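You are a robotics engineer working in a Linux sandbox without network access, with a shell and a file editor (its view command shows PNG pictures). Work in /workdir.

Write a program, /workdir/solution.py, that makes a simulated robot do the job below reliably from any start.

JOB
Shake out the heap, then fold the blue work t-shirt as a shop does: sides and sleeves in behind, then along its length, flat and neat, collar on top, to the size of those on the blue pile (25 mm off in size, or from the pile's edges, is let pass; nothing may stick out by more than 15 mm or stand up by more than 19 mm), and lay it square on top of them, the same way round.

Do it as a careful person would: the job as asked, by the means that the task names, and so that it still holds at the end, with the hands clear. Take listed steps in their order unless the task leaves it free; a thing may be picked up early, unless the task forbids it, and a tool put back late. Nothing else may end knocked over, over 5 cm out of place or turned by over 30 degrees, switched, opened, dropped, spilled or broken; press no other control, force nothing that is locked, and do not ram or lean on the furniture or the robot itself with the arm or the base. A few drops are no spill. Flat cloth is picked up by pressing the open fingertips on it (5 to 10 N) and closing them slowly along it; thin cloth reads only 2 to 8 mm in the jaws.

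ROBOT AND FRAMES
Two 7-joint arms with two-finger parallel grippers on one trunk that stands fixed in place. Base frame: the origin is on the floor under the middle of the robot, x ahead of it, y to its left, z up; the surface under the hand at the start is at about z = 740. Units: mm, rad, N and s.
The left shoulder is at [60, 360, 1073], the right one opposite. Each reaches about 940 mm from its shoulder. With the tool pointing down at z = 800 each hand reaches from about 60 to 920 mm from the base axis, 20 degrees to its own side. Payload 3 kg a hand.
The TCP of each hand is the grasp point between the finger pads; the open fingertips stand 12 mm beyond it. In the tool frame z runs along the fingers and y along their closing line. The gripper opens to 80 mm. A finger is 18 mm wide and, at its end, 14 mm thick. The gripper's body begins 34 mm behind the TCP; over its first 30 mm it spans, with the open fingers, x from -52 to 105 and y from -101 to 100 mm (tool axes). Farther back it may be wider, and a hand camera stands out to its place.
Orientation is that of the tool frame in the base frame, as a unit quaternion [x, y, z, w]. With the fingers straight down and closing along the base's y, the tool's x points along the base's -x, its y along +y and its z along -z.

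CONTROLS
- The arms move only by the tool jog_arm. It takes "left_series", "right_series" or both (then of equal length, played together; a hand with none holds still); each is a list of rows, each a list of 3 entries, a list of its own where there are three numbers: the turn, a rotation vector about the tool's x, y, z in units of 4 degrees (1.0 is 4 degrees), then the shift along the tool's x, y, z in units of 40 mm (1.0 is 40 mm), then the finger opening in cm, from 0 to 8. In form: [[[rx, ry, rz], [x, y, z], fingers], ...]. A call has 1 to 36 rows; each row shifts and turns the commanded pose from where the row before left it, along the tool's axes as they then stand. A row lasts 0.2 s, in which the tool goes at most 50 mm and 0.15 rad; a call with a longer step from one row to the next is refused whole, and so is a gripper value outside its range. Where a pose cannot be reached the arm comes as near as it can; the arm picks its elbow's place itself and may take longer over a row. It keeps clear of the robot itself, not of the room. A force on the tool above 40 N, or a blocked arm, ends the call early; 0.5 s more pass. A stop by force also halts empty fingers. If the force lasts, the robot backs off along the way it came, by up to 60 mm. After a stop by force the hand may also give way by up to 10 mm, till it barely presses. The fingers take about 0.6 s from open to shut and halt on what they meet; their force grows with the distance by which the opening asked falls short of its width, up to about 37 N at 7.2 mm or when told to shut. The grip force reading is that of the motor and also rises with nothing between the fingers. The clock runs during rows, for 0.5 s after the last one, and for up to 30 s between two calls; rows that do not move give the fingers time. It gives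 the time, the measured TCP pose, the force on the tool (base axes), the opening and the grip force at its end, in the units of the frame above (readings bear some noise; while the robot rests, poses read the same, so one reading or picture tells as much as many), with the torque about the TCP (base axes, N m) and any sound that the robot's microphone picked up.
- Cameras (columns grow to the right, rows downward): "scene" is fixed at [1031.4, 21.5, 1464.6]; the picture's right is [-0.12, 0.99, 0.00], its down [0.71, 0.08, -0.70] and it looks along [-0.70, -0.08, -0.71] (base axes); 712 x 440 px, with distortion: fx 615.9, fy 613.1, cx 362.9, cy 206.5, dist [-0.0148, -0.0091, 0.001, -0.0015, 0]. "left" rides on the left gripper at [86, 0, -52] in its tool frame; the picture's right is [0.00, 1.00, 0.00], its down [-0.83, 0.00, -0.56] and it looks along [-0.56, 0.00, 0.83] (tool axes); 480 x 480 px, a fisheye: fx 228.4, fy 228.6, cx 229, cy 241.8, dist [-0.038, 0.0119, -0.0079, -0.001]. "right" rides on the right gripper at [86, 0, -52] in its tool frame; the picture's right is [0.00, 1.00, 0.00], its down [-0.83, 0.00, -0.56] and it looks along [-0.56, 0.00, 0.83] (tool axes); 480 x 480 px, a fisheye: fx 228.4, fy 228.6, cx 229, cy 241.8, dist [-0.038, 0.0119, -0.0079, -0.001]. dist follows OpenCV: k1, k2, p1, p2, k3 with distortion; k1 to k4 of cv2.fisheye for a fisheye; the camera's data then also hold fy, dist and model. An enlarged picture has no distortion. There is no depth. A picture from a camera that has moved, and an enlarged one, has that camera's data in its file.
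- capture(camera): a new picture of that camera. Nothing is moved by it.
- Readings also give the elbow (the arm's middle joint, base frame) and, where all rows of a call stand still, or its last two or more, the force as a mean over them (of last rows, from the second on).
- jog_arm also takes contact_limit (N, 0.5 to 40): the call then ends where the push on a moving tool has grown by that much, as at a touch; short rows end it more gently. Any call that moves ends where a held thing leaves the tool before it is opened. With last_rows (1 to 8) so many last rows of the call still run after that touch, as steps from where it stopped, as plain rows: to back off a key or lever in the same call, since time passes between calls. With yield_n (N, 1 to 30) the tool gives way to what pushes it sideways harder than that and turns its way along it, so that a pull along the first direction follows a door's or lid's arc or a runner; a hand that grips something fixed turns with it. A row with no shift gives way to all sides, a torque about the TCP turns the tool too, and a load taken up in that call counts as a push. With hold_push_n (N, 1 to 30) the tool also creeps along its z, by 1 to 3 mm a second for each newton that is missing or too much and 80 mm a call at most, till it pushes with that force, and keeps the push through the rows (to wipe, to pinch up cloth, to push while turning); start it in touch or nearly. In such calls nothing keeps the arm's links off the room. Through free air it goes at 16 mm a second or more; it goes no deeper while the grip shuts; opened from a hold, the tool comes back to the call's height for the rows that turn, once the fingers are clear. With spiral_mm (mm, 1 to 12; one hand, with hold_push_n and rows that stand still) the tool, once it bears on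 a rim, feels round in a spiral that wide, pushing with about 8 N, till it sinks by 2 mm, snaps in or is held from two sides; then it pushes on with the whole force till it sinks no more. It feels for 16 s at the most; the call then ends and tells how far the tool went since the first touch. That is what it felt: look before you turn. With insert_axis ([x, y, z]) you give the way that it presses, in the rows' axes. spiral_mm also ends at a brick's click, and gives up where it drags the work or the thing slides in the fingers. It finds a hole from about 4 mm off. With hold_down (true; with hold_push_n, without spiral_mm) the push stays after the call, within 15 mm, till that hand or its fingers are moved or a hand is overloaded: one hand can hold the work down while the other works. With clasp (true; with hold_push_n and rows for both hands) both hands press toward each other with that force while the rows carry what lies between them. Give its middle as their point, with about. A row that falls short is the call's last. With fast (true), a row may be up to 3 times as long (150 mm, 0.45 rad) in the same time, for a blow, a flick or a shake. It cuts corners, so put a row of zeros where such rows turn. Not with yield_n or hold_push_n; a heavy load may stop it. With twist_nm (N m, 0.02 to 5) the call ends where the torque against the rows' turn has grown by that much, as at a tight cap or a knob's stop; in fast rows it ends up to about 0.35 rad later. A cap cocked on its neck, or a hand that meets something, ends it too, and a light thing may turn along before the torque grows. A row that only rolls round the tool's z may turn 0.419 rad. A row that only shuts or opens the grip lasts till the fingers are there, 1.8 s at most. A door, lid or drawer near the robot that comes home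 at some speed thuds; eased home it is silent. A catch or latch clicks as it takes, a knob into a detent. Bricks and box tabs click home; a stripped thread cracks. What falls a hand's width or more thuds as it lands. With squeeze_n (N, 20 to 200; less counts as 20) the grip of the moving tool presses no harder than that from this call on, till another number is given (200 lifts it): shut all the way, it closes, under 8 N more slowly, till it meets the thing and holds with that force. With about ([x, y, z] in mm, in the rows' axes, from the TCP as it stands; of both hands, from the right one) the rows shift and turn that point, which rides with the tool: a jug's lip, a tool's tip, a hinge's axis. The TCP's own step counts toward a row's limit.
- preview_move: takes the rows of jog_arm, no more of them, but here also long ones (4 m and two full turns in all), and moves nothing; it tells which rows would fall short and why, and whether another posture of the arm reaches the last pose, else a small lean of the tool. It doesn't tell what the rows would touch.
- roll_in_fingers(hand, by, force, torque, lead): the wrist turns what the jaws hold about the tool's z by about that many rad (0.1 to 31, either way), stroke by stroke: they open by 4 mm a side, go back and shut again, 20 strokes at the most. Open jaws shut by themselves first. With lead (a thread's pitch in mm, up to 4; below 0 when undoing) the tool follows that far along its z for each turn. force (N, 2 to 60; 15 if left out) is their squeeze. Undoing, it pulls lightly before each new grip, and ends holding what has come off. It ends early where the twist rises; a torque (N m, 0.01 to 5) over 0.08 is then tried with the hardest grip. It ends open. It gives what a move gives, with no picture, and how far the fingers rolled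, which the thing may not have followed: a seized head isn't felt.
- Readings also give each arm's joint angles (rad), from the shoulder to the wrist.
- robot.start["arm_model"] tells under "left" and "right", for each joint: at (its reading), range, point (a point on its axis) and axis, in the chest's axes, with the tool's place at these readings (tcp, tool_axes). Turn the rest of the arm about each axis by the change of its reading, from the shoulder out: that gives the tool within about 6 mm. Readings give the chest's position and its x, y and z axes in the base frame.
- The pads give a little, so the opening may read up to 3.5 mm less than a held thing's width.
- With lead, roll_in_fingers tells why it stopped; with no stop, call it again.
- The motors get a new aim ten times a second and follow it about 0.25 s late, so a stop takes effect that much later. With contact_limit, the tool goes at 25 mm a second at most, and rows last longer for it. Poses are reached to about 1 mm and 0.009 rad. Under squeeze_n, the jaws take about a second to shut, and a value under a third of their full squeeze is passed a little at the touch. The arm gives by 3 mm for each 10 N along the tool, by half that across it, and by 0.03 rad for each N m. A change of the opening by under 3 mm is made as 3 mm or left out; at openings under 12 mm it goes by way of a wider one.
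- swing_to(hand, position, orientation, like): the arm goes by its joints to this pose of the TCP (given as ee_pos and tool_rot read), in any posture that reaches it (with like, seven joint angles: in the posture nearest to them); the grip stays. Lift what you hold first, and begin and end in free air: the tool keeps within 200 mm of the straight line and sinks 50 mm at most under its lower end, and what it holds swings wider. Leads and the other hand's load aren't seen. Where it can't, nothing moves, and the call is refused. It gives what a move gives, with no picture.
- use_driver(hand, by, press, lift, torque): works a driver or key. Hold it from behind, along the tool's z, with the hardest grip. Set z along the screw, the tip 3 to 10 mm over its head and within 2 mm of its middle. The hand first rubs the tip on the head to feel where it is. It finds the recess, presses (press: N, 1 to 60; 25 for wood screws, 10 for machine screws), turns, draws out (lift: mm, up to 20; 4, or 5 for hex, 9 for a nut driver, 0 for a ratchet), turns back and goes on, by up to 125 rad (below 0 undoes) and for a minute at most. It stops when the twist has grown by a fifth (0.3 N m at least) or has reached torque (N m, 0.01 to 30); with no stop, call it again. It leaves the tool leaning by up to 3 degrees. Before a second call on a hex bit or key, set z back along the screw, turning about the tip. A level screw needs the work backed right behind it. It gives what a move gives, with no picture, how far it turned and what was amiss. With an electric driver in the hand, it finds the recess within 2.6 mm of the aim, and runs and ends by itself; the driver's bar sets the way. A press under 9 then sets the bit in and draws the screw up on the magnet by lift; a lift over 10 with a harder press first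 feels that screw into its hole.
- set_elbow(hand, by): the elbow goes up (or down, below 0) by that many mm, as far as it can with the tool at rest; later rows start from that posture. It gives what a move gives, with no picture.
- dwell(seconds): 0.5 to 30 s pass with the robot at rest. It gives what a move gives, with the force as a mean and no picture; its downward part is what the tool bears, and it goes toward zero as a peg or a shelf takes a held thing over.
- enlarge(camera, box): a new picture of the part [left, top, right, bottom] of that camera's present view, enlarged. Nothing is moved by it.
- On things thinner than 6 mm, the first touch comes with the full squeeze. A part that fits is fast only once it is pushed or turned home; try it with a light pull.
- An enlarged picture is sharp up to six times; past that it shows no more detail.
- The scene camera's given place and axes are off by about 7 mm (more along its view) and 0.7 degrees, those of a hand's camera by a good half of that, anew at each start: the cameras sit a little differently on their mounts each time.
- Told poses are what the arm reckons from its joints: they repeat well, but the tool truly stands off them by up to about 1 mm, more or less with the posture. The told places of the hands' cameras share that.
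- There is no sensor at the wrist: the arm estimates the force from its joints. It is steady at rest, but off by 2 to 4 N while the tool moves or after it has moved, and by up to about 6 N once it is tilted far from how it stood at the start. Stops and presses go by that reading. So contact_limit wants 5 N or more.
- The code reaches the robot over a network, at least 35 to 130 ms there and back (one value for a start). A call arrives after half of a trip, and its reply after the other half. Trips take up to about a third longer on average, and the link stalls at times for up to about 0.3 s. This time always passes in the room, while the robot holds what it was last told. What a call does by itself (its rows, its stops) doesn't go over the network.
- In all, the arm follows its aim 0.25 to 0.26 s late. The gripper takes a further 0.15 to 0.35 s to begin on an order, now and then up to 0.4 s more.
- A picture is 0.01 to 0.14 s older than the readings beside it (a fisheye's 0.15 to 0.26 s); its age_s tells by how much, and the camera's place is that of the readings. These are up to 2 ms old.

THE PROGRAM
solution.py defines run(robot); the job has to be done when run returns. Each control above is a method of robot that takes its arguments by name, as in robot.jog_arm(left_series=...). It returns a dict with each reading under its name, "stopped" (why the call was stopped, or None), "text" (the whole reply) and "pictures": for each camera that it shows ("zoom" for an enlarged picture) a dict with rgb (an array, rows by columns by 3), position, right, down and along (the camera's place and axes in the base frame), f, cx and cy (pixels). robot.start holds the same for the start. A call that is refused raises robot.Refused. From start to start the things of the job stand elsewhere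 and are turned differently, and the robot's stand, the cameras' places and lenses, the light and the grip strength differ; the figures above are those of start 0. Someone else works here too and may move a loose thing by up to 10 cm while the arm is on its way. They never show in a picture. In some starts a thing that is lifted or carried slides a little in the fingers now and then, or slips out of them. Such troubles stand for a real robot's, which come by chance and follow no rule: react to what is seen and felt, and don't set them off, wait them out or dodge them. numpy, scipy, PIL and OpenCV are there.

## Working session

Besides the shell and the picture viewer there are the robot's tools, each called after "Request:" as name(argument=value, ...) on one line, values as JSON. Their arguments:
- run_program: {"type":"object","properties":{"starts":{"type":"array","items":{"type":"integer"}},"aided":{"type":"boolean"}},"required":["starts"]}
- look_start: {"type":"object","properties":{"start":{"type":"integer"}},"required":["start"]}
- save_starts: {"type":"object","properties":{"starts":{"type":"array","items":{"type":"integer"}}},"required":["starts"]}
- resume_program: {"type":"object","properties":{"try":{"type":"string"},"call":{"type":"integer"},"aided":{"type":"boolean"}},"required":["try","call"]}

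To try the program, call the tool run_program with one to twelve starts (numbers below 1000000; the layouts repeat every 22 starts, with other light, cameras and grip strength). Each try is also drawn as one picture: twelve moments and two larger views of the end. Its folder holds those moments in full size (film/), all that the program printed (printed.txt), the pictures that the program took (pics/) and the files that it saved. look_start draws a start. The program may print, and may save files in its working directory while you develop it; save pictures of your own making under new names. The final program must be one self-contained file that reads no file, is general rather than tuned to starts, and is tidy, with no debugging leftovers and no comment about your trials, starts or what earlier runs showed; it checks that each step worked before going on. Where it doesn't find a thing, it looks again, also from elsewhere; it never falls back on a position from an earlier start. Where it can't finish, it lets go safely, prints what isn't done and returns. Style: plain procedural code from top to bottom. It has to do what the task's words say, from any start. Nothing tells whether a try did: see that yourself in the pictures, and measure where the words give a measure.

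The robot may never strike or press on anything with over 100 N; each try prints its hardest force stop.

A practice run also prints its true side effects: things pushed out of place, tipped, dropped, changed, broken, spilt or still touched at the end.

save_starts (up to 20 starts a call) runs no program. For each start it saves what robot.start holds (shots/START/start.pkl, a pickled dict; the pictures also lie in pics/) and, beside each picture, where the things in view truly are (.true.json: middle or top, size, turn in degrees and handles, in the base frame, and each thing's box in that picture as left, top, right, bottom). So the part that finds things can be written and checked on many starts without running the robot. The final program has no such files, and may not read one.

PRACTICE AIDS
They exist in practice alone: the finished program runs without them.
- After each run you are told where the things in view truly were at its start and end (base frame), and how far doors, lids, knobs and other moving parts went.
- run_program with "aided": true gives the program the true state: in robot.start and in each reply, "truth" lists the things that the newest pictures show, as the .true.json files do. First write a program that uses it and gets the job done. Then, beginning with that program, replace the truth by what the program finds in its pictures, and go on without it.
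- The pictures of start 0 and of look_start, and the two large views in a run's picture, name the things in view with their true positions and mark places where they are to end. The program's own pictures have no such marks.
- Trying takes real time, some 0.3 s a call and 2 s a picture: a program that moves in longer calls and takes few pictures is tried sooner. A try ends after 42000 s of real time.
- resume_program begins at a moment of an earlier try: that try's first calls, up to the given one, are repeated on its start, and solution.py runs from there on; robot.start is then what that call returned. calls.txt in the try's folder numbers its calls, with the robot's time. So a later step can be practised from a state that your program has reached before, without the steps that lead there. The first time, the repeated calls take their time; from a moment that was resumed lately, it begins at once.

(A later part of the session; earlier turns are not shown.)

View /workdir/m2.png

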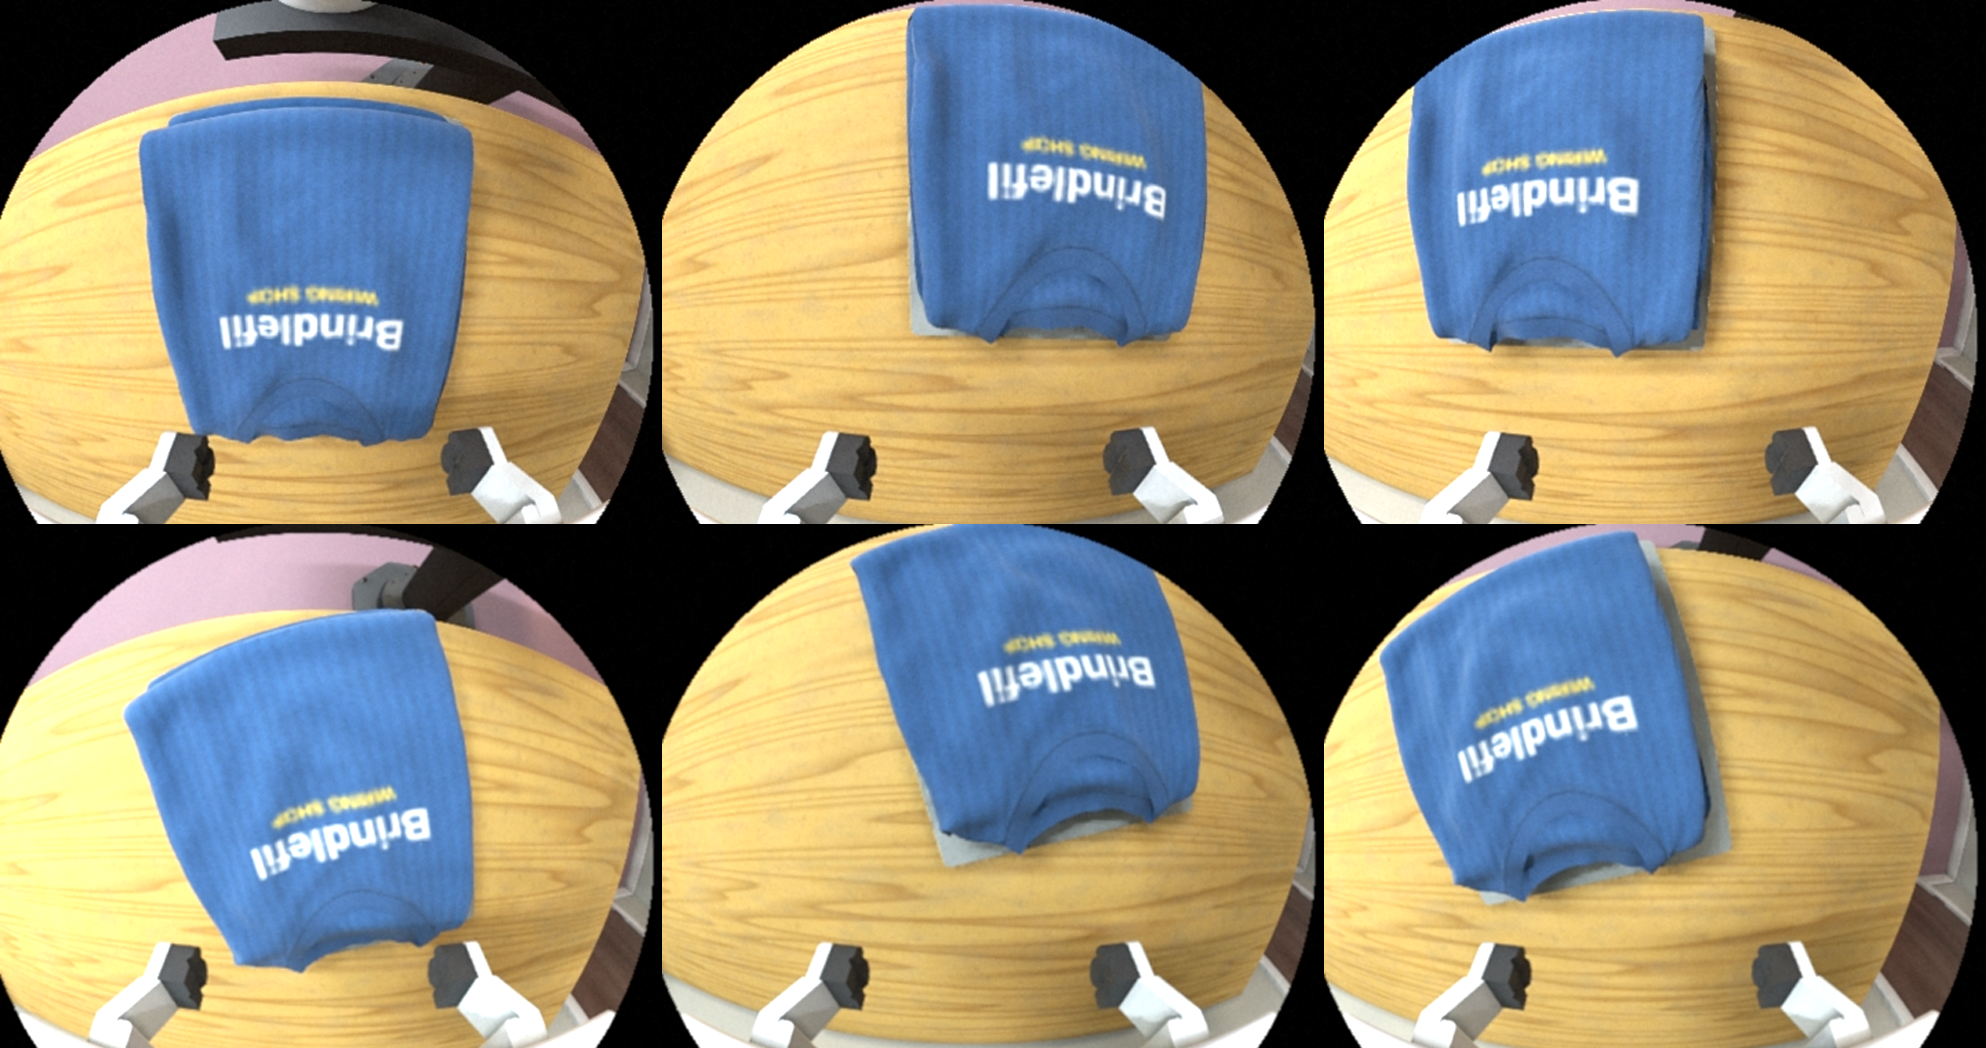

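View /workdir/m.png

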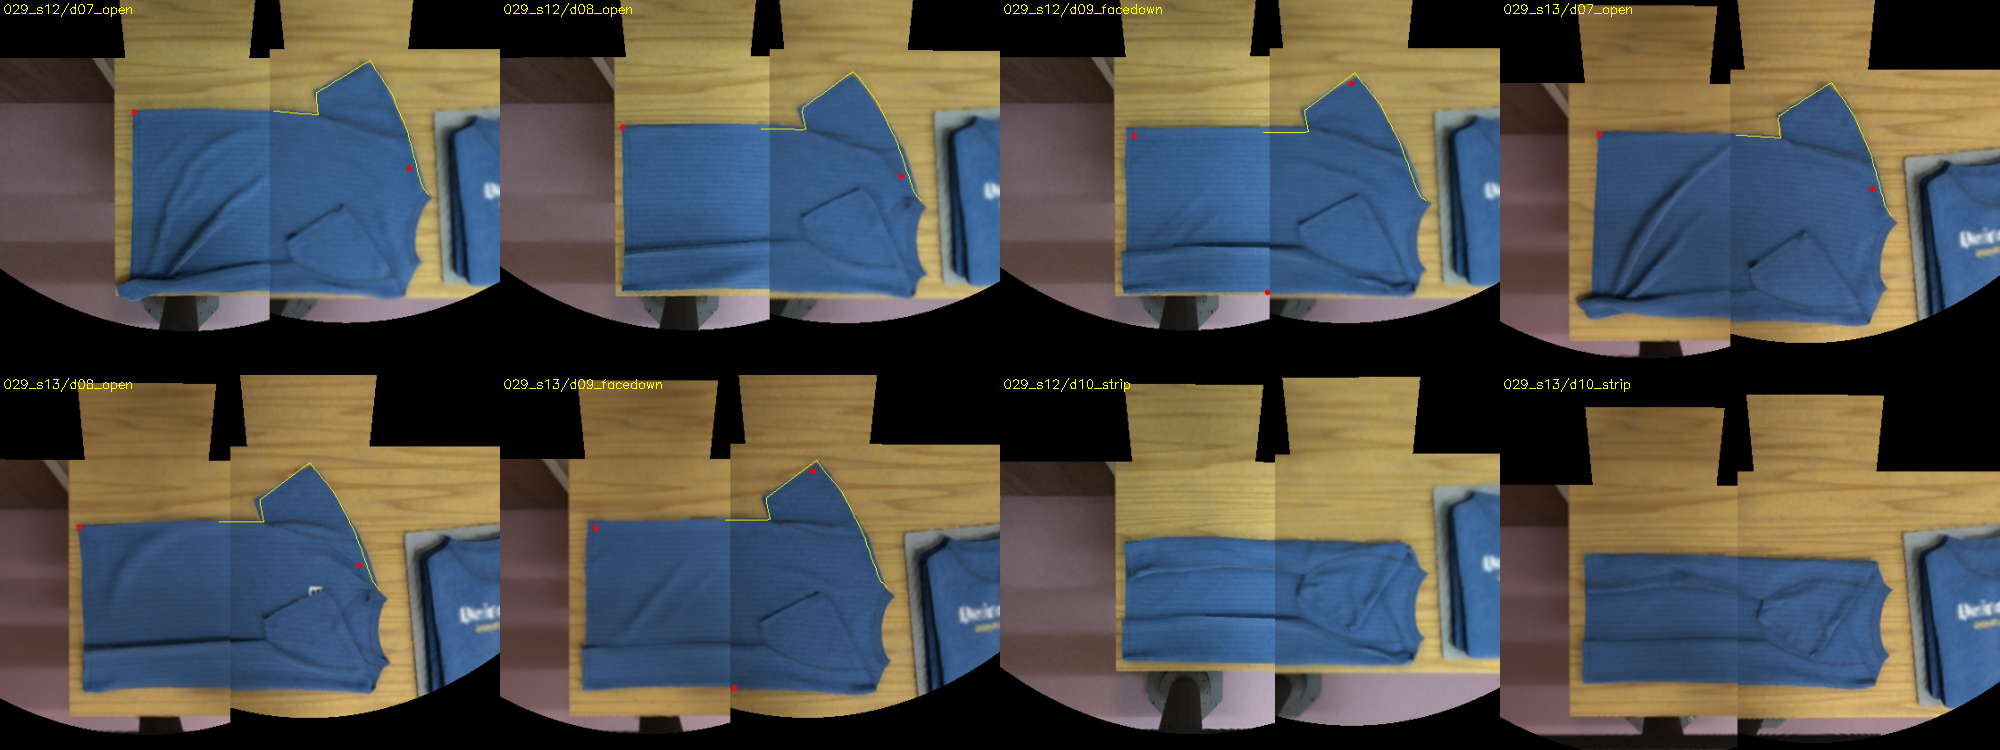

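```bash
cd /workdir && ls && wc -l src/* exp.py && cat exp.py && cat src/a_core.py
```

```text
__pycache__
a.png
build.sh
dry.py
e1.py
ed.py
exp.py
exp009.py
exp011.py
exp019.py
exp024.py
exp026.py
fake.py
fin.py
geo.py
grid.py
hm.py
kin.py
lg.py
lib0.py
m.png
m2.png
montage.py
old
pics
pv.py
runs
shots
sm.sh
solution.py
src
start0
t1.py
t10.py
t11.py
t12.py
t2.py
t3.py
t4.py
t5.py
t6.py
t7.py
t8.py
t9.py
tri.py
xh.py
  388 src/a_core.py
  177 src/b_survey.py
  156 src/c_unfold.py
  116 src/d_fold.py
   97 src/e_pile.py
  190 src/f_run.py
   50 src/z_dbg.py
   13 exp.py
 1187 total
real_lay, real_side = lay_sideways, hold_by_side
def role():
    for k,v in {(242,236):'A',(386,230):'B'}.items():
        if abs(state["near"]-k[0])<8 and abs(state["left"]-k[1])<5: return v
def lay_sideways(span, yaw):
    if not role(): return real_lay(span, yaw)
    DBG["until"]=330; DBG["f"]=DBG.get("f",'ABC'.index(role())-1)+1
    x=max(state["near"]+25,320)+240; y=min(state["left"]-45,(state["left"]+state["pile_left"]+640)/2)
    carry(through(450,0,None,{"left":(x,y,400,-90,0),"right":(x,y-440,400,yaw,0)},{"left":(x,y,600,-90,0),"right":(x,y-545,600,yaw,0)}))
    dbg("!! RECOVERED")
    hands=[("left",),("right",),HANDS][DBG["f"]%3]
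    let_go(40,5,**{h:(0,0) for h in hands})
    raise Setback("test drop "+str(hands))
"""Shakes out a heaped t-shirt, folds it as a shop does and lays it on the pile.

The shirt is opened by its ends, laid face down with its collar to the right, and folded on the table.
Only the right hand reaches the pile, so the board under the pile is drawn to where both hands can lay
the shirt on it, and is then pushed back to its place.
"""
from contextlib import suppress

import cv2
import numpy as np
from scipy import ndimage, optimize
from scipy.spatial.transform import Rotation

HANDS = ("left", "right")
SHOULDER = {"left": np.array([60.0, 360.0, 1073.0]), "right": np.array([60.0, -360.0, 1073.0])}
PARKED = {"left": (450, 480), "right": (450, -700)}
TABLE = 740.0
TIP = 12.0                                  # the fingertips stand this far beyond the TCP
NEAR_PITCH, FAR_PITCH = 8, -12              # these keep the wrists apart when one hand works ahead of the other
MAP_X, MAP_Y, CELL = 1150.0, 500.0, 2.0     # far left corner and cell of the table map
MAP_SHAPE = (500, 850)
XY = np.array([MAP_X, MAP_Y], np.float32) - CELL * np.moveaxis(np.indices(MAP_SHAPE, dtype=np.float32), 0, -1)

state = {}


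class Setback(Exception):
    """A step did not work out."""


def require(condition, problem):
    if not condition:
        raise Setback(problem)


def vec(*values):
    return np.array(values, float)


def unit(v):
    return np.asarray(v, float) / np.linalg.norm(v)


def heading(v):
    return float(np.degrees(np.arctan2(v[1], v[0])))


def turned(v, degrees):
    c, s = np.cos(np.radians(degrees)), np.sin(np.radians(degrees))
    return np.asarray(v, float) @ np.array([[c, s], [-s, c]])


def near_angle(angle, wanted, period=360.0):
    return (angle - wanted + period / 2) % period - period / 2 + wanted


def reach(hand, xy):
    return np.linalg.norm(np.asarray(xy) - SHOULDER[hand][:2], axis=-1)


# ---------------------------------------------------------------- motion
# A hand's goal is (x, y, height of the fingertips over the table, yaw, pitch, opening, roll).
# At yaw 0 the camera is on the robot's side of the fingers and they close along y; a positive
# pitch points the fingers away from the camera, a positive roll to its left.

def tilt_of(hand, goal):
    """The way that the fingers point off the vertical, and the part of it that the arm's reach asks for."""
    x, y, height, yaw, pitch, _, roll = (*goal, 0, 0)[:7]
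    tilt = turned(np.radians([pitch, roll]), yaw)
    offset = vec(x, y, TABLE + TIP + height) - SHOULDER[hand]
    outward = unit(offset[:2])
    leans = np.radians(np.arange(-50, 100, 0.25))
    total = leans + tilt @ outward
    wrist = np.hypot(np.hypot(*offset[:2]) - 207 * np.sin(total) - 88 * np.cos(total),
                     offset[2] + 207 * np.cos(total) - 88 * np.sin(total))
    lean = leans[np.argmin(np.abs(leans) + 0.1 * np.abs(wrist - np.clip(wrist, 250, 695)))]
    return tilt + lean * outward, lean


def tool_pose(hand, goal):
    tilt = tilt_of(hand, goal)[0]
    upright = Rotation.from_euler("z", goal[3], degrees=True) * Rotation.from_quat([0, 1, 0, 0])
    return vec(goal[0], goal[1], TABLE + TIP + goal[2]), Rotation.from_rotvec([tilt[1], -tilt[0], 0]) * upright


def measured(hand):
    reply = state["reply"]
    return np.array(reply[hand + "_ee_pos"], float), Rotation.from_quat(reply[hand + "_tool_rot"])


def width(hand):
    return state["reply"][hand + "_grip_width"]


def place(hand):
    return state["goal"][hand][:3].copy()


def holds(hand):
    return state["goal"][hand][5] == 0 and width(hand) > 0.8


def take_up(hand):
    """Goes on from where the hand really is."""
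    position, orientation = state["pose"][hand] = measured(hand)
    goal = state["goal"][hand]
    goal[:3] = position - [0, 0, TABLE + TIP]
    goal[3] += (orientation * tool_pose(hand, goal)[1].inv()).as_rotvec(degrees=True)[2]


def begin(robot):
    state.update(robot=robot, reply=robot.start, pose={}, goal={}, camera_offset={h: np.zeros(3) for h in HANDS},
                 pile_bound=0.0, board_moved=False, on_pile=False, away_from=None)
    for hand in HANDS:
        state["goal"][hand] = vec(0, 0, 0, 0, 0, min(width(hand), 80) if width(hand) > 22 else 0, 0)
        take_up(hand)


def play(paths, **options):
    """Runs each hand through its list of (goal, position, orientation), one to a row."""
    for first in range(0, len(next(iter(paths.values()))), 36):
        series = {}
        for hand, path in paths.items():
            rows = series[hand + "_series"] = []
            for goal, position, orientation in path[first:first + 36]:
                back = state["pose"][hand][1].inv()
                rows.append([((back * orientation).as_rotvec(degrees=True) / 4).tolist(),
                             (back.apply(position - state["pose"][hand][0]) / 40).tolist(),
                             float(np.clip(goal[5] / 10, 0, 8))])
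                state["pose"][hand], state["goal"][hand] = (position, orientation), goal.copy()
        try:
            state["reply"] = state["robot"].jog_arm(**series, **options)
            dbg_reply(paths)
            problem = state["reply"]["stopped"]
        except state["robot"].Refused as refusal:
            problem = f"a move was refused ({refusal})"
        for hand in paths:
            (position, orientation), (wanted, wanted_orientation) = measured(hand), state["pose"][hand]
            if np.linalg.norm(position - wanted) > 22 or (orientation.inv() * wanted_orientation).magnitude() > 0.15:
                problem = problem or f"the {hand} hand did not get to where it was sent"
        for hand in paths:
            if problem:
                take_up(hand)
            elif place(hand)[2] > 65:
                state["pose"][hand] = measured(hand)
        require(not problem, problem)


def leg(starts, ends, speed):
    """The rows that take the hands together from one goal to the next; the speed is in mm a second."""
    slip = {h: (starts[h][2] * tool_pose(h, starts[h][0])[1].inv()).as_rotvec() for h in ends}

    def at(hand, t):
        goal = starts[hand][0] + t * (ends[hand] - starts[hand][0])
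        position, orientation = tool_pose(hand, goal)
        return goal, position, Rotation.from_rotvec((1 - t) * slip[hand]) * orientation

    times = np.linspace(0, 1, 21)
    effort = np.full(20, 1e-6)
    for hand in ends:
        _, positions, orientations = zip(*(at(hand, t) for t in times))
        orientations = Rotation.concatenate(orientations)
        effort = np.maximum.reduce([effort, np.linalg.norm(np.diff(positions, axis=0), axis=1) / (0.2 * speed),
                                    (orientations[:-1].inv() * orientations[1:]).magnitude() / min(speed / 1000, 0.27)])
    total = np.r_[0, np.cumsum(effort)]
    count = max(1, int(np.ceil(total[-1] - 0.01)))
    return {h: [at(h, t) for t in np.interp(np.arange(1, count + 1) / count * total[-1], total, times)] for h in ends}


def route(speed, rest=0, after=None, **goals):
    """Rows through each hand's list of goals; what a goal leaves out or gives as None stays as it is."""
    goals = {h: g if isinstance(g, list) else [g] for h, g in goals.items()}
    paths = after or {h: [] for h in goals}
    for k in range(max(len(g) for g in goals.values())):
        starts = {h: paths[h][-1] if paths[h] else (state["goal"][h], *state["pose"][h]) for h in goals}
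        ends = {}
        for hand, goal in goals.items():
            given = tuple(goal[min(k, len(goal) - 1)]) + (None,) * 7
            ends[hand] = vec(*(old if new is None else new for old, new in zip(starts[hand][0], given)))
        for hand, rows in leg(starts, ends, speed).items():
            paths[hand] += rows
    return {h: path + path[-1:] * rest for h, path in paths.items()}


def through(speed, rest, after, *stations):
    """Rows through stations that each give a goal for both hands."""
    return route(speed, rest, after, **{h: [station[h] for station in stations] for h in HANDS})


def move(speed, rest=0, **goals):
    play(route(speed, rest, **goals), fast=True)


def carry(paths):
    """Plays the rows, and makes sure that no hand has lost its cloth on the way."""
    holding = [hand for hand in paths if state["goal"][hand][5] == 0]
    play(paths, fast=True)
    require(all(holds(hand) for hand in holding), "the shirt slipped from the fingers")


def park(hand):
    """Takes a free hand out of the other's way."""
    x, y, height = place(hand)
    side = np.sign(SHOULDER[hand][1])
    aside = y + 110 * side if side * y < 300 else y
    move(500, **{hand: [(x, y, max(height, 140)), (x, aside, max(height, 220)), (*PARKED[hand], 330, 0, 0, 80, 0)]})


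def press(hands, force, openings, slide=()):
    """Pushes down with the force, while the fingers go through the openings and then through the steps of a slide."""
    rows = [[[0, 0, 0], [0, 0, 0], float(opening) / 10] for opening in openings]
    rows += [[[0, 0, 0], (step / 40).tolist(), rows[-1][2]] for step in slide]
    state["reply"] = state["robot"].jog_arm(**{hand + "_series": rows for hand in hands}, hold_push_n=force)
    dbg_reply({hand: [] for hand in hands})
    for hand in hands:
        state["goal"][hand][5] = openings[-1]
        take_up(hand)


def pitched(hand, goal, limit):
    """The goal, pitched by up to so many degrees where that spares the arm a lean across the fingers."""
    goals = [(*goal[:4], pitch, *goal[5:]) for pitch in range(-limit, limit + 1, 2)]
    return min(goals, key=lambda g: np.degrees(abs(tilt_of(hand, g)[1])) + 0.3 * abs(g[4] - goal[4]))


def in_line(near, far, span, xy, height, yaw, roll=0.0):
    """Goals for two hands that hold an edge between them, one ahead of the other at yaw 0."""
    half = turned([span / 2, 0], yaw)
    return {near: pitched(near, (*(xy - half), height, yaw, NEAR_PITCH, 0, roll), 34),
            far: pitched(far, (*(xy + half), height, yaw, FAR_PITCH, 0, roll), 34)}


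def hover(opening, height, **spots):
    """The goals that hold the open fingertips over each hand's (xy, yaw, pitch, roll)."""
    goals = {h: pitched(h, (*xy, 0, yaw, pitch, opening, roll), 18) for h, (xy, yaw, pitch, roll) in spots.items()}
    return {h: (*(goal[:2] - TIP * tilt_of(h, goal)[0]), height, *goal[3:]) for h, goal in goals.items()}


def pinch(opening, thickness, above=70.0, feel=3, least=0.0, **spots):
    """Presses the open fingertips on the cloth at each hand's (xy, yaw, pitch, roll) and closes them along it.

    A hand that catches nothing, or less than the least width, tries once more."""
    require(all(reach(hand, spot[0]) < 860 for hand, spot in spots.items()), "the cloth is out of reach")
    require(len(spots) == 1 or np.linalg.norm(spots["left"][0] - spots["right"][0]) > 205,
            "the hands have no room side by side")
    goals = hover(opening, thickness + above, **spots)
    dips = {h: np.abs(tool_pose(h, goals[h])[1].as_matrix()[2, :2]) @ [9, opening / 2 + 14] for h in spots}
    low = {h: (*goals[h][:2], max(thickness, dips[h]) + 3) for h in spots}      # one tilted fingertip stands lower
    for wanted in (least, 0):
        rows = route(500, **{h: [goals[h], (None, None, low[h][2] + 22)] for h in spots})
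        with suppress(Setback):     # a firm touch ends the move early
            play(route(90, 0, rows, **{h: low[h] for h in spots}), fast=True)
        require(all(np.linalg.norm(place(h) - low[h]) < 14 for h in spots), "a hand did not get down to the cloth")
        press(spots, 8, [opening] * feel + list(np.linspace(opening, 0, 5)[1:]) + [0])
        if state["reply"]["stopped"] or max(width(h) for h in spots) > 20:
            press(spots, 8, [0, 0, 0])
        dbg("pinched")
        spots = [hand for hand in spots if not holds(hand) or width(hand) < wanted]
        if not spots:
            return
        let_go(30, 40, **{hand: (0, 0) for hand in spots})
    raise Setback("the fingers caught no cloth")


def let_go(opening=30.0, rise=90.0, **slides):
    """Opens the fingers a little and draws them off the cloth, first sideways and then up."""
    for _ in range(3):
        play({h: [(np.r_[state["goal"][h][:5], opening, state["goal"][h][6]], state["pose"][h][0] + [0, 0, lift],
                   state["pose"][h][1]) for lift in (0.6, 0, 0.6, 0)] for h in slides})
        if min(width(hand) for hand in slides) > opening - 8:
            break
    rows = route(150, **{h: place(h) + [*slide, 4] for h, slide in slides.items()})
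    play(route(400, 0, rows, **{h: place(h) + [*slide, rise] for h, slide in slides.items()}), fast=True)


def untwist(hand, goal, inward=0.0):
    """Swings a free hand to a goal if its arm has wound itself up, or if its elbow is wanted so far inward."""
    angles = state["reply"][hand + "_joint angles"]
    if abs(angles[0] - angles[2]) < 2.0 and not inward:
        return
    position, orientation = tool_pose(hand, goal)
    mirror = -1 if hand == "left" else 1
    turn = mirror * np.radians(heading(position - SHOULDER[hand]))
    try:
        state["reply"] = state["robot"].swing_to(
            hand=hand, position=position.tolist(), orientation=orientation.as_quat().tolist(),
            like=[0.7 * turn + inward, 0.3 + 0.3 * inward, 0.3 * turn - inward, 1.8, 0.7 * inward, 1.0,
                  float(turn - mirror * np.radians(goal[3]) - 0.4 * inward)])
    except state["robot"].Refused as refusal:
        dbg("swing refused " + str(refusal))
        return
    state["goal"][hand][[3, 4, 6]] = goal[3], goal[4], 0
    take_up(hand)
    dbg_reply({hand: []})


# ---------------------------------------------------------------- pictures

def capture(hand):
    """A picture of the hand's camera, with its place put right."""
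    picture = dict(state["robot"].capture(camera=hand)["pictures"][hand])
    picture["position"] = np.array(picture["position"]) + measured(hand)[1].apply(state["camera_offset"][hand])
    return picture


def sample(picture, points):
    """A hand camera's colours at a grid of points, and which of them it sees clear of the fingers."""
    d = (np.asarray(points) - picture["position"]).astype(np.float32)
    x, y, z = (d @ np.asarray(picture[axis], np.float32) for axis in ("right", "down", "along"))
    k = [float(c) for c in picture["dist"]]
    r = np.hypot(x, y) + 1e-6
    t = np.arctan2(r, z)
    t2 = t * t
    scale = t * (1 + t2 * (k[0] + t2 * (k[1] + t2 * (k[2] + t2 * k[3])))) / r
    u = picture["cx"] + picture["f"] * scale * x
    v = picture["cy"] + picture["fy"] * scale * y
    rows, columns = picture["rgb"].shape[:2]
    seen = (t < 1.0) & (u >= 0) & (v >= 0) & (u <= columns - 1) & (v <= rows - 1)
    seen &= y < z * np.where(np.abs(x) < 0.27 * z, 0.5, 0.25)
    rgb = cv2.remap(picture["rgb"], u.astype(np.float32), v.astype(np.float32), cv2.INTER_LINEAR)
    rgb[~seen] = 0
    return rgb, seen


def at_height(xy, height):
    return np.concatenate([xy, np.full(xy.shape[:-1] + (1,), TABLE + height, np.float32)], -1)


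def from_above(picture, height):
    """The picture laid onto the plane that high over the table."""
    return sample(picture, at_height(XY, height))


def look(height=350.0, outward=0.0, **spots):
    """Holds each hand's camera over its spot, turned to its own side by so many degrees, and takes a picture."""
    goals = {}
    for hand, xy in spots.items():
        yaw = outward if hand == "right" else -outward
        goal = goals[hand] = vec(*(np.maximum(xy, [320, -2000]) + turned([73, 0], yaw)), height, yaw, -12, 80, 0)
        lean = tilt_of(hand, goal)[1]       # a hand that has to lean looks farther out
        goal[:2] -= 0.43 * height * lean * unit(goal[:2] - SHOULDER[hand][:2])
        untwist(hand, goal)
    move(500, rest=2, **goals)
    pictures = {hand: capture(hand) for hand in spots}
    dbg_keep(pictures)
    return pictures


def blueness(rgb):
    soft = cv2.GaussianBlur(rgb.astype(np.float32), (0, 0), 0.8)
    return (soft[..., 2] - soft[..., 0]) / (soft[..., 2] + soft[..., 0] + 12)


def tidy(mask, size=3):
    return ndimage.binary_fill_holes(cv2.morphologyEx(mask.astype(np.uint8), cv2.MORPH_OPEN, np.ones((size, size))))


def largest(mask):
    count, labels, stats, _ = cv2.connectedComponentsWithStats(mask.astype(np.uint8), connectivity=4)
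    if count < 2:
        return np.zeros(mask.shape, bool)
    return labels == 1 + np.argmax(stats[1:, cv2.CC_STAT_AREA])


def rim_of(mask, seen):
    """The points of a patch's rim that are in plain view, and the share of the rim that they make up."""
    rim = max(cv2.findContours(mask.astype(np.uint8), cv2.RETR_EXTERNAL, cv2.CHAIN_APPROX_NONE)[0], key=len)[:, 0]
    plain = cv2.erode(seen.astype(np.uint8), np.ones((7, 7)))[rim[:, 1], rim[:, 0]] > 0
    return XY[rim[plain, 1], rim[plain, 0]].astype(float), plain.mean()


def shirt_in(picture, height=4.0):
    """A view from above, the cells that show the shirt, and the points of its rim that are in plain view."""
    view, seen = from_above(picture, height)
    seen &= XY[..., 1] > state["pile_left"]
    mask = largest(tidy((blueness(view) > 0.15) & seen))
    require(mask.sum() > 400, "the shirt is not in view")
    rim = rim_of(mask, seen)[0]
    require(len(rim) > 30, "the shirt's rim is not in view")
    return view, mask, rim


def tip_of(points, scores, depth=45.0):
    """The end of a patch of cloth that scores best, and the way that it points."""
    end = points[np.argmax(scores)]
    end = points[(scores > scores.max() - 4) & (np.linalg.norm(points - end, axis=1) < depth)].mean(0)
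    near = points[np.linalg.norm(points - end, axis=1) < depth]
    return end, unit(end - near.mean(0) + 1e-6)
```

```bash
cd /workdir && cat src/b_survey.py src/c_unfold.py
```

```text
# ---------------------------------------------------------------- the table and the pile

PILE_TOP, BOARD_EDGE = 47.0, 160.0      # the pile's height, and half the width of the board under it


def woodiness(rgb):
    soft = cv2.GaussianBlur(rgb.astype(np.float32), (0, 0), 1.0)
    return (soft[..., 1] - soft[..., 2]) / (soft[..., 1] + soft[..., 2] + 12)


def table_in(picture, spot):
    """The cells that have the colour of the table top at the spot."""
    view = from_above(picture, 0)[0]
    tone, light = woodiness(view), cv2.GaussianBlur(view[..., 1], (0, 0), 1.5)
    here = np.linalg.norm(XY - spot, axis=-1) < 60
    return largest(tidy((tone > 0.6 * np.median(tone[here])) & (light > 0.45 * np.median(light[here])), 5))


def pile_in(picture, spot, height):
    """The middle, the yaw and the (length, width) of the blue pile near the spot, if all of it is in view."""
    view, seen = from_above(picture, height - 6)
    mask = largest(tidy((blueness(view) > 0.25) & seen & (np.abs(XY[..., 1] - spot[1]) < 330)
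                        & (XY[..., 1] < state["pile_bound"]), 5))
    if mask.sum() * CELL ** 2 < 50000:
        return None
    rim, share = rim_of(mask, seen)
    if share < 0.9:
        return None
    yaw = near_angle(cv2.minAreaRect(rim.astype(np.float32))[2], 0, 90)
    along, across = turned(rim - rim.mean(0), -yaw).T
    edges = [(np.abs(along) < 0.36 * np.ptp(along)) & (side * across > 0.4 * np.ptp(across)) for side in (-1, 1)]
    if min(edge.sum() for edge in edges) < 20:
        return None
    yaw = np.mean([near_angle(heading(fit_line(rim[edge])[1]), yaw, 180) for edge in edges])
    along, across = turned(rim, -yaw).T
    sides = [np.percentile(across[edge], share) for edge, share in zip(edges, (15, 85))]
    ends = np.percentile(along, [1, 99.8])
    dbg_img("pile", view, mask)
    return turned([ends.mean(), np.mean(sides)], yaw), float(yaw), vec(np.ptp(ends), np.ptp(sides)) + CELL


def find_pile(spot, height=PILE_TOP):
    """Looks for the pile until it is seen from straight above."""
    for offset in ((0, 0), (0, -150), (0, 150), (120, 0)):
        aim = spot + offset
        for _ in range(3):
            pile = pile_in(look(height + 290, right=aim)["right"], aim, height)
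            if pile is None:
                break
            if np.linalg.norm(pile[0] - aim) < 50:
                dbg("pile", centre=pile[0], yaw=pile[1], size=pile[2], true=thing("folded") + thing("board"))
                return pile
            aim = pile[0]
    raise Setback("the pile was not found")


def calibrate(**spots):
    """Finds how far each camera sits off its told place, from how the view shifts when the hand turns."""
    looks = [(look(300, outward, **spots), {h: measured(h)[1].as_matrix()[:2, :2] for h in spots}) for outward in (90, 0)]
    for hand, spot in spots.items():
        grid = at_height(spot + np.moveaxis(np.mgrid[-170:170, -170:170], 0, -1).astype(float), 35)
        first, second = (blueness(sample(pictures[hand], grid)[0]) for pictures, _ in looks)
        match = cv2.matchTemplate(second, first[30:-30, 30:-30], cv2.TM_CCOEFF_NORMED)
        shift = np.array(np.unravel_index(np.argmax(match), match.shape)) - 30
        offset = np.linalg.solve(looks[0][1][hand] - looks[1][1][hand], shift)
        dbg("calibrate", hand=hand, match=float(match.max()) * 100, offset=offset)
        if match.max() > 0.9 and np.linalg.norm(offset) < 18:
            state["camera_offset"][hand][:2] += offset


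def survey():
    """Finds the table's near and left edges, and the pile."""
    pictures = look(390, left=(420, 120), right=(470, -720))
    pile = pile_in(pictures["right"], (450, -720), PILE_TOP)
    centre = find_pile(vec(480, -720))[0] if pile is None else pile[0]
    view, seen = from_above(pictures["left"], 30)
    heap = largest(tidy((blueness(view) > 0.2) & seen & (XY[..., 1] > centre[1] + 250)))
    calibrate(right=centre, **({"left": XY[heap].mean(0).astype(float)} if heap.any() else {}))
    centre, yaw, size = find_pile(centre)
    state.update(pile=centre, pile_now=centre, pile_yaw=yaw, pile_size=size, breadth=size[1] - 6)
    mark_pile(centre, yaw)
    wood = table_in(pictures["right"], vec(centre[0] - 60, state["pile_left"] + 120))
    columns = np.nonzero((XY[0, :, 1] < -250) & (XY[0, :, 1] > -900) & wood.any(0))[0]
    require(len(columns) > 50, "the table's near edge was not found")
    state["near"] = float(np.percentile([XY[wood[:, c], c, 0].min() for c in columns], 30))
    wood = table_in(pictures["left"], vec(centre[0] - 120, max(state["pile_left"] + 120, -380)))
    rows = np.nonzero((abs(XY[:, 0, 0] - state["near"] - 120) < 110) & wood.any(1))[0]
    require(len(rows) > 30, "the table's left end was not found")
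    state["left"] = float(np.percentile([XY[r, wood[r], 1].max() for r in rows], 75))
    dbg("survey", near=state["near"], left=state["left"], pile_left=state["pile_left"])


def mark_pile(centre, yaw):
    """Notes how far to the left the pile stands, so that it is not taken for the shirt."""
    length, breadth = state["pile_size"]
    state["pile_left"] = centre[1] + breadth / 2 + length / 2 * abs(np.sin(np.radians(yaw))) + 22


# ---------------------------------------------------------------- the shirt's shape

# One side of the flat shirt, from the collar to the side seam: (out from the middle, up from the hem).
SIDE = np.array([(74, 665), (94, 649), (205, 610), (290, 567), (362, 510), (278, 396), (230, 405), (230, 300)], float)
HALF_BODY, LENGTH = 230.0, 678.0
CUFF_WAY = unit((114, -84))


def side_points(sign):
    lengths = np.r_[0, np.cumsum(np.linalg.norm(np.diff(SIDE, axis=0), axis=1))]
    along = np.arange(0, lengths[-1], 10.0)
    return np.stack([sign * np.interp(along, lengths, SIDE[:, 0]), np.interp(along, lengths, SIDE[:, 1])], -1)


def on_table(fit, points):
    """Where points of the flat shirt lie; a fit is the middle of the hem and the heading of the collar."""
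    return fit[:2] + turned(points, fit[2] - 90)


def fit_side(rim, sign, expected, spread=50):
    """Lays the shoulder and sleeve over the rim; sign is 1 for the side to the right, looking to the collar.

    Gives the fit and its mean miss in mm."""
    blank = np.ones(MAP_SHAPE, np.uint8)
    blank[np.round((MAP_X - rim[:, 0]) / CELL).astype(int), np.round((MAP_Y - rim[:, 1]) / CELL).astype(int)] = 0
    distance = CELL * cv2.distanceTransform(blank, cv2.DIST_L2, 5)

    def misses(points):
        cells = [(MAP_X - points[..., 0]) / CELL, (MAP_Y - points[..., 1]) / CELL]
        return np.minimum(ndimage.map_coordinates(distance, cells, order=1, cval=30), 30)

    model, armpit = side_points(sign), SIDE[6] * [sign, 1]
    trials = []
    for angle in np.arange(expected - spread, expected + spread + 1, 3.0):
        origins = rim[::4] - turned(armpit, angle - 90)
        scores = misses(origins[:, None] + turned(model[::2], angle - 90)).mean(1)
        trials.append((scores.min(), *origins[np.argmin(scores)], angle))
    centre = model.mean(0)

    def as_fit(p):
        return np.r_[p[:2] - turned(centre, p[2] - 90), p[2]]

    first = np.array(min(trials)[1:])
    first[:2] = on_table(first, centre)
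    best = optimize.minimize(lambda p: misses(on_table(as_fit(p), model)).mean(), first, method="Nelder-Mead",
                             options={"initial_simplex": first + np.vstack([np.zeros(3), np.diag([5, 5, 2])]),
                                      "xatol": 0.2, "fatol": 0.02})
    return as_fit(best.x), float(best.fun)


def fit_line(points):
    """A point on the straight edge that most of the points lie on, and its direction."""
    dx, dy, x, y = cv2.fitLine(points.astype(np.float32), cv2.DIST_HUBER, 3, 0.01, 0.01).ravel()
    return vec(x, y), vec(dx, dy)


def corner_of(rim, way):
    scores = rim @ unit(way)
    return rim[scores > scores.max() - 2].mean(0)


def look_along(middle, height=4.0):
    """A view of the whole shirt, its cells and its rim; each half is as the nearer hand sees it."""
    pictures = look(left=middle + [-30, 185], right=middle + [-5, -170])
    (left_view, left_mask, left_rim), (view, mask, rim) = (shirt_in(pictures[hand], height) for hand in HANDS)
    left_half = XY[..., 1] > middle[1]
    return (np.where(left_half[..., None], left_view, view), np.where(left_half, left_mask, mask),
            np.vstack([left_rim[left_rim[:, 1] > middle[1]], rim[rim[:, 1] <= middle[1]]]))


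def shows_print(view, mask):
    """Whether the light print on the chest is to be seen."""
    inner = cv2.erode(mask.astype(np.uint8), np.ones((13, 13))) > 0
    red = cv2.GaussianBlur(view[..., 0].astype(np.float32), (0, 0), 0.8)[inner]
    area = (red > 1.6 * np.median(red) + 12).sum() * CELL ** 2
    dbg("print", area=float(area))
    return area > 300


# ---------------------------------------------------------------- shaking out

def within_grasp(points):
    """Which points lie on the table where the right hand can pinch."""
    x, y = np.moveaxis(points, -1, 0)
    return ((x > max(state["near"] + 15, 295)) & (y < state["left"] - 5) & (y > state["pile_left"] + 25)
            & (reach("right", points) < 810))


def find_end():
    """The end of the shirt that stands out most, or that was last laid free, and the way that it points."""
    middle = vec(state["near"] + 260, state["left"] - 190)
    for offset in ((0, 0), (0, -250), (150, 0), (-120, 100)):
        try:
            view, mask, rim = shirt_in(look(330, right=middle + offset - [20, 0])["right"], 8)
            break
        except Setback:
            continue
    else:
        raise Setback("the shirt was not found")
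    seen_from, middle = middle + offset, XY[mask].mean(0)
    if np.linalg.norm(middle - seen_from) > 90:
        view, mask, rim = shirt_in(look(330, right=np.minimum(middle - [10, 0], [640, 150]))["right"], 8)
    points = XY[mask].astype(float)
    require(within_grasp(points).any(), "the shirt is out of reach")
    scores = np.linalg.norm(points - (points.mean(0) if state["away_from"] is None else state["away_from"]), axis=1)
    end, outward = tip_of(points, scores - 1e4 * ~within_grasp(points))
    dbg_img("heap", view, mask, [end]); dbg("heap", area=len(points) * CELL ** 2, end=end)
    return end, outward


def take_end():
    """Pinches an end of the shirt with the right hand, once a close look shows that it is still there."""
    move(500, left=[(None, None, max(place("left")[2], 300)), (450, 480, 300, -60, 0, 80, 0)])
    for _ in range(2):
        end, outward = find_end()
        yaw = np.clip(near_angle(heading(-outward), 70), -60, 200)
        move(500, rest=1, **hover(60, 160, right=(end - 22 * outward, yaw, 0, 0)))
        view, mask, rim = shirt_in(capture("right"), 8)
        misses = np.linalg.norm(rim - end, axis=1)
        dbg_img("close", view, mask, [end]); dbg("close", off=misses.min())
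        if misses.min() < 14 and mask[np.linalg.norm(XY - end + 22 * outward, axis=-1) < 6].all():
            break
        end = rim[np.argmin(misses)]        # an end that stands up is nearer in than it looks from above
    state["away_from"] = None
    pinch(60, 16, 144, feel=7, right=(end - 22 * outward, yaw, 0, 0))


def hold_by_diagonal():
    """Shakes the shirt out from one end and takes the end that then hangs lowest in the left hand."""
    take_end()
    x, left = max(state["near"] + 170, 500), state["left"]
    y = min(left - 170, 40)
    rows = route(520, right=[(x, y - 50, 340, 20, 0), (x, y, 890, 40)])
    rows = route(700, 1, rows, right=[(x, y, 790), (x, y, 890)] * 2)
    carry(route(300, 2, rows, right=(x, left - 130, 790)))
    dbg("hang")
    carry(route(300, 1, right=[(x, left - 150, 720), (x, left - 450, 560, 60), (x, left - 690, 470, 80)],
                left=[(None,), (None,), (x + 60, left - 110, 290, -60, -12)]))
    view, mask, _ = shirt_in(capture("left"), 5)
    points = XY[mask].astype(float)
    end, outward = tip_of(points, points[:, 1])
    dbg_img("tail", view, mask, [end]); dbg("tail", end=end, out=outward)
    require(end[1] > left - 292, "the shirt was not taken by an end")
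    require(end[0] > state["near"] + 20 and end[1] < left, "the shirt's end did not come to lie on the table")
    pinch(50, 6, feel=4, left=(end - 20 * outward, np.clip(near_angle(heading(-outward), -90), -150, -30), 0, 0))


def hold_by_side():
    """Drags the diagonal over the table, so that a shoulder lies flat, and moves the right hand to it."""
    x, y = max(state["near"] + 60, 330) + 330, state["left"] + 10
    rows = route(450, 2, left=[(x - 80, place("left")[1] + 120, 290, -90, 0), (x, y, 550, -90, 25)],
                 right=[(x - 80, y - 680, 550, 80), (x, y - 645, 550, 90, 25)])
    carry(route(350, 0, rows, left=[(x, y, 470), (x - 300, y, 220, -90, 10), (x - 310, y - 30, 220)],
                right=[(x, y - 645, 470), (x - 300, y - 645, 220, 90, 10), (x - 330, y - 590, 60, 90, 0)]))
    let_go(55, 150, right=(0, 0))
    view, mask, rim = shirt_in(look(290, right=(x - 70, y - 370))["right"])
    fit, miss = fit_side(rim, -1, -48, 18)
    spot = on_table(fit, (-138, 615))
    dbg_img("third", view, mask, [spot], [on_table(fit, side_points(-1))]); dbg("third", fit=fit, miss=miss)
    if miss > 10 or abs(fit[2] + 48) > 25 or not within_grasp(spot):
        carry(route(300, left=(x - 310, y - 50, 50)))
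        state["away_from"] = vec(x + 300, y - 700)      # the ends are most likely in the wrong hands
        raise Setback("no shoulder came to lie flat")
    pinch(50, 2, right=(spot, near_angle(fit[2] + 180, 120), 0, 0))


def tauten():
    """Draws the hands apart until the cloth between them begins to pull."""
    for _ in range(3):
        pull = (state["reply"]["right_force"][1] - state["reply"]["left_force"][1]) / 2
        dbg("span", span=place("left")[1] - place("right")[1], pull=pull)
        if pull > 2.5:
            break
        carry(route(80, right=place("right") - [0, 15, 0]))
    return place("left")[1] - place("right")[1] - 5


def lay_sideways(span, yaw):
    """Hangs the shirt from its side, shakes it and drags it down onto the table toward the robot.

    A span of None is felt for; the yaw is that of the right hand. Gives the middle of the shirt."""
    end = max(state["near"] + 25, 320)
    far = min(end + 540, 885, state["near"] + 535)      # short of the shelf on the wall
    y = min(state["left"] - 45, (state["left"] + state["pile_left"] + 640) / 2)
    x = end + 240

    def both(x, height, spread):
        return {"left": (x, y, height, -90, 0), "right": (x, y - spread, height, yaw, 0)}

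    if span is None:
        carry(through(450, 0, None, both(x, 400, 440), both(x, 600, 545)))
        span, rows = tauten(), None
    else:
        rows = through(350, 0, None, both(x + 30, 300, span), both(x, 600, span))
    rows = through(700, 1, rows, *[both(x, 510, span), both(x, 600, span)] * 2)
    rows = through(300, 1, rows, both(far - 60, 540, span), both(far, 515, span))
    carry(through(250, 0, rows, both(far - 10, (far - end) / 1.12, span), both(end, 14 if yaw < 0 else 30, span)))
    dbg("laid")
    let_go(left=(0, 20 if yaw < 0 else 0), right=(0, -25))
    return vec(end + 230, y - 310)


def hold_by_fold_line(view, rim):
    """Takes the shirt at both ends of the line on which its far side is to be folded."""
    fit, miss = fit_side(rim, -1, -90, 30)
    up = turned([1, 0], fit[2])
    out = turned(up, 90)
    line = state["breadth"] / 2 + 5
    shoulder = on_table(fit, (11 - line, np.interp(line - 11, *SIDE[:3].T) - 17))
    corner = corner_of(rim, out - up)
    edge = rim[(np.abs((rim - corner) @ out + HALF_BODY - line) < 12) & ((rim - corner) @ up < 120)]
    dbg_img("open", view, None, [shoulder, corner], [on_table(fit, side_points(-1))]); dbg("open", fit=fit, miss=miss, corner=turned(corner - fit[:2], 90 - fit[2]))
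    require(miss < 12 and len(edge) and np.linalg.norm(corner - on_table(fit, (-HALF_BODY, 0))) < 110,
            "the shirt did not come to lie open")
    hem = edge.mean(0) + 15 * up
    yaw = heading(shoulder - hem)
    dbg("line", span=np.linalg.norm(shoulder - hem))
    require(550 < np.linalg.norm(shoulder - hem) < 645, "the shirt does not lie flat")
    pinch(50, 2, left=(hem, yaw, 0, 0), right=(shoulder, yaw, 0, 0))
    return max(np.linalg.norm(shoulder - hem), 608)


def spread_face_down():
    """From the heap to the shirt lying face down, collar to the right, with its near side folded in."""
    hold_by_diagonal()
    hold_by_side()
    middle = lay_sideways(None, 90)
    view, mask, rim = look_along(middle)
    for _ in range(1 if shows_print(view, mask) else 2):    # each round turns the shirt over
        middle = lay_sideways(hold_by_fold_line(view, rim), -90)
        view, mask, rim = look_along(middle)
    require(not shows_print(view, mask), "the shirt lies face up")
    return view, rim
```

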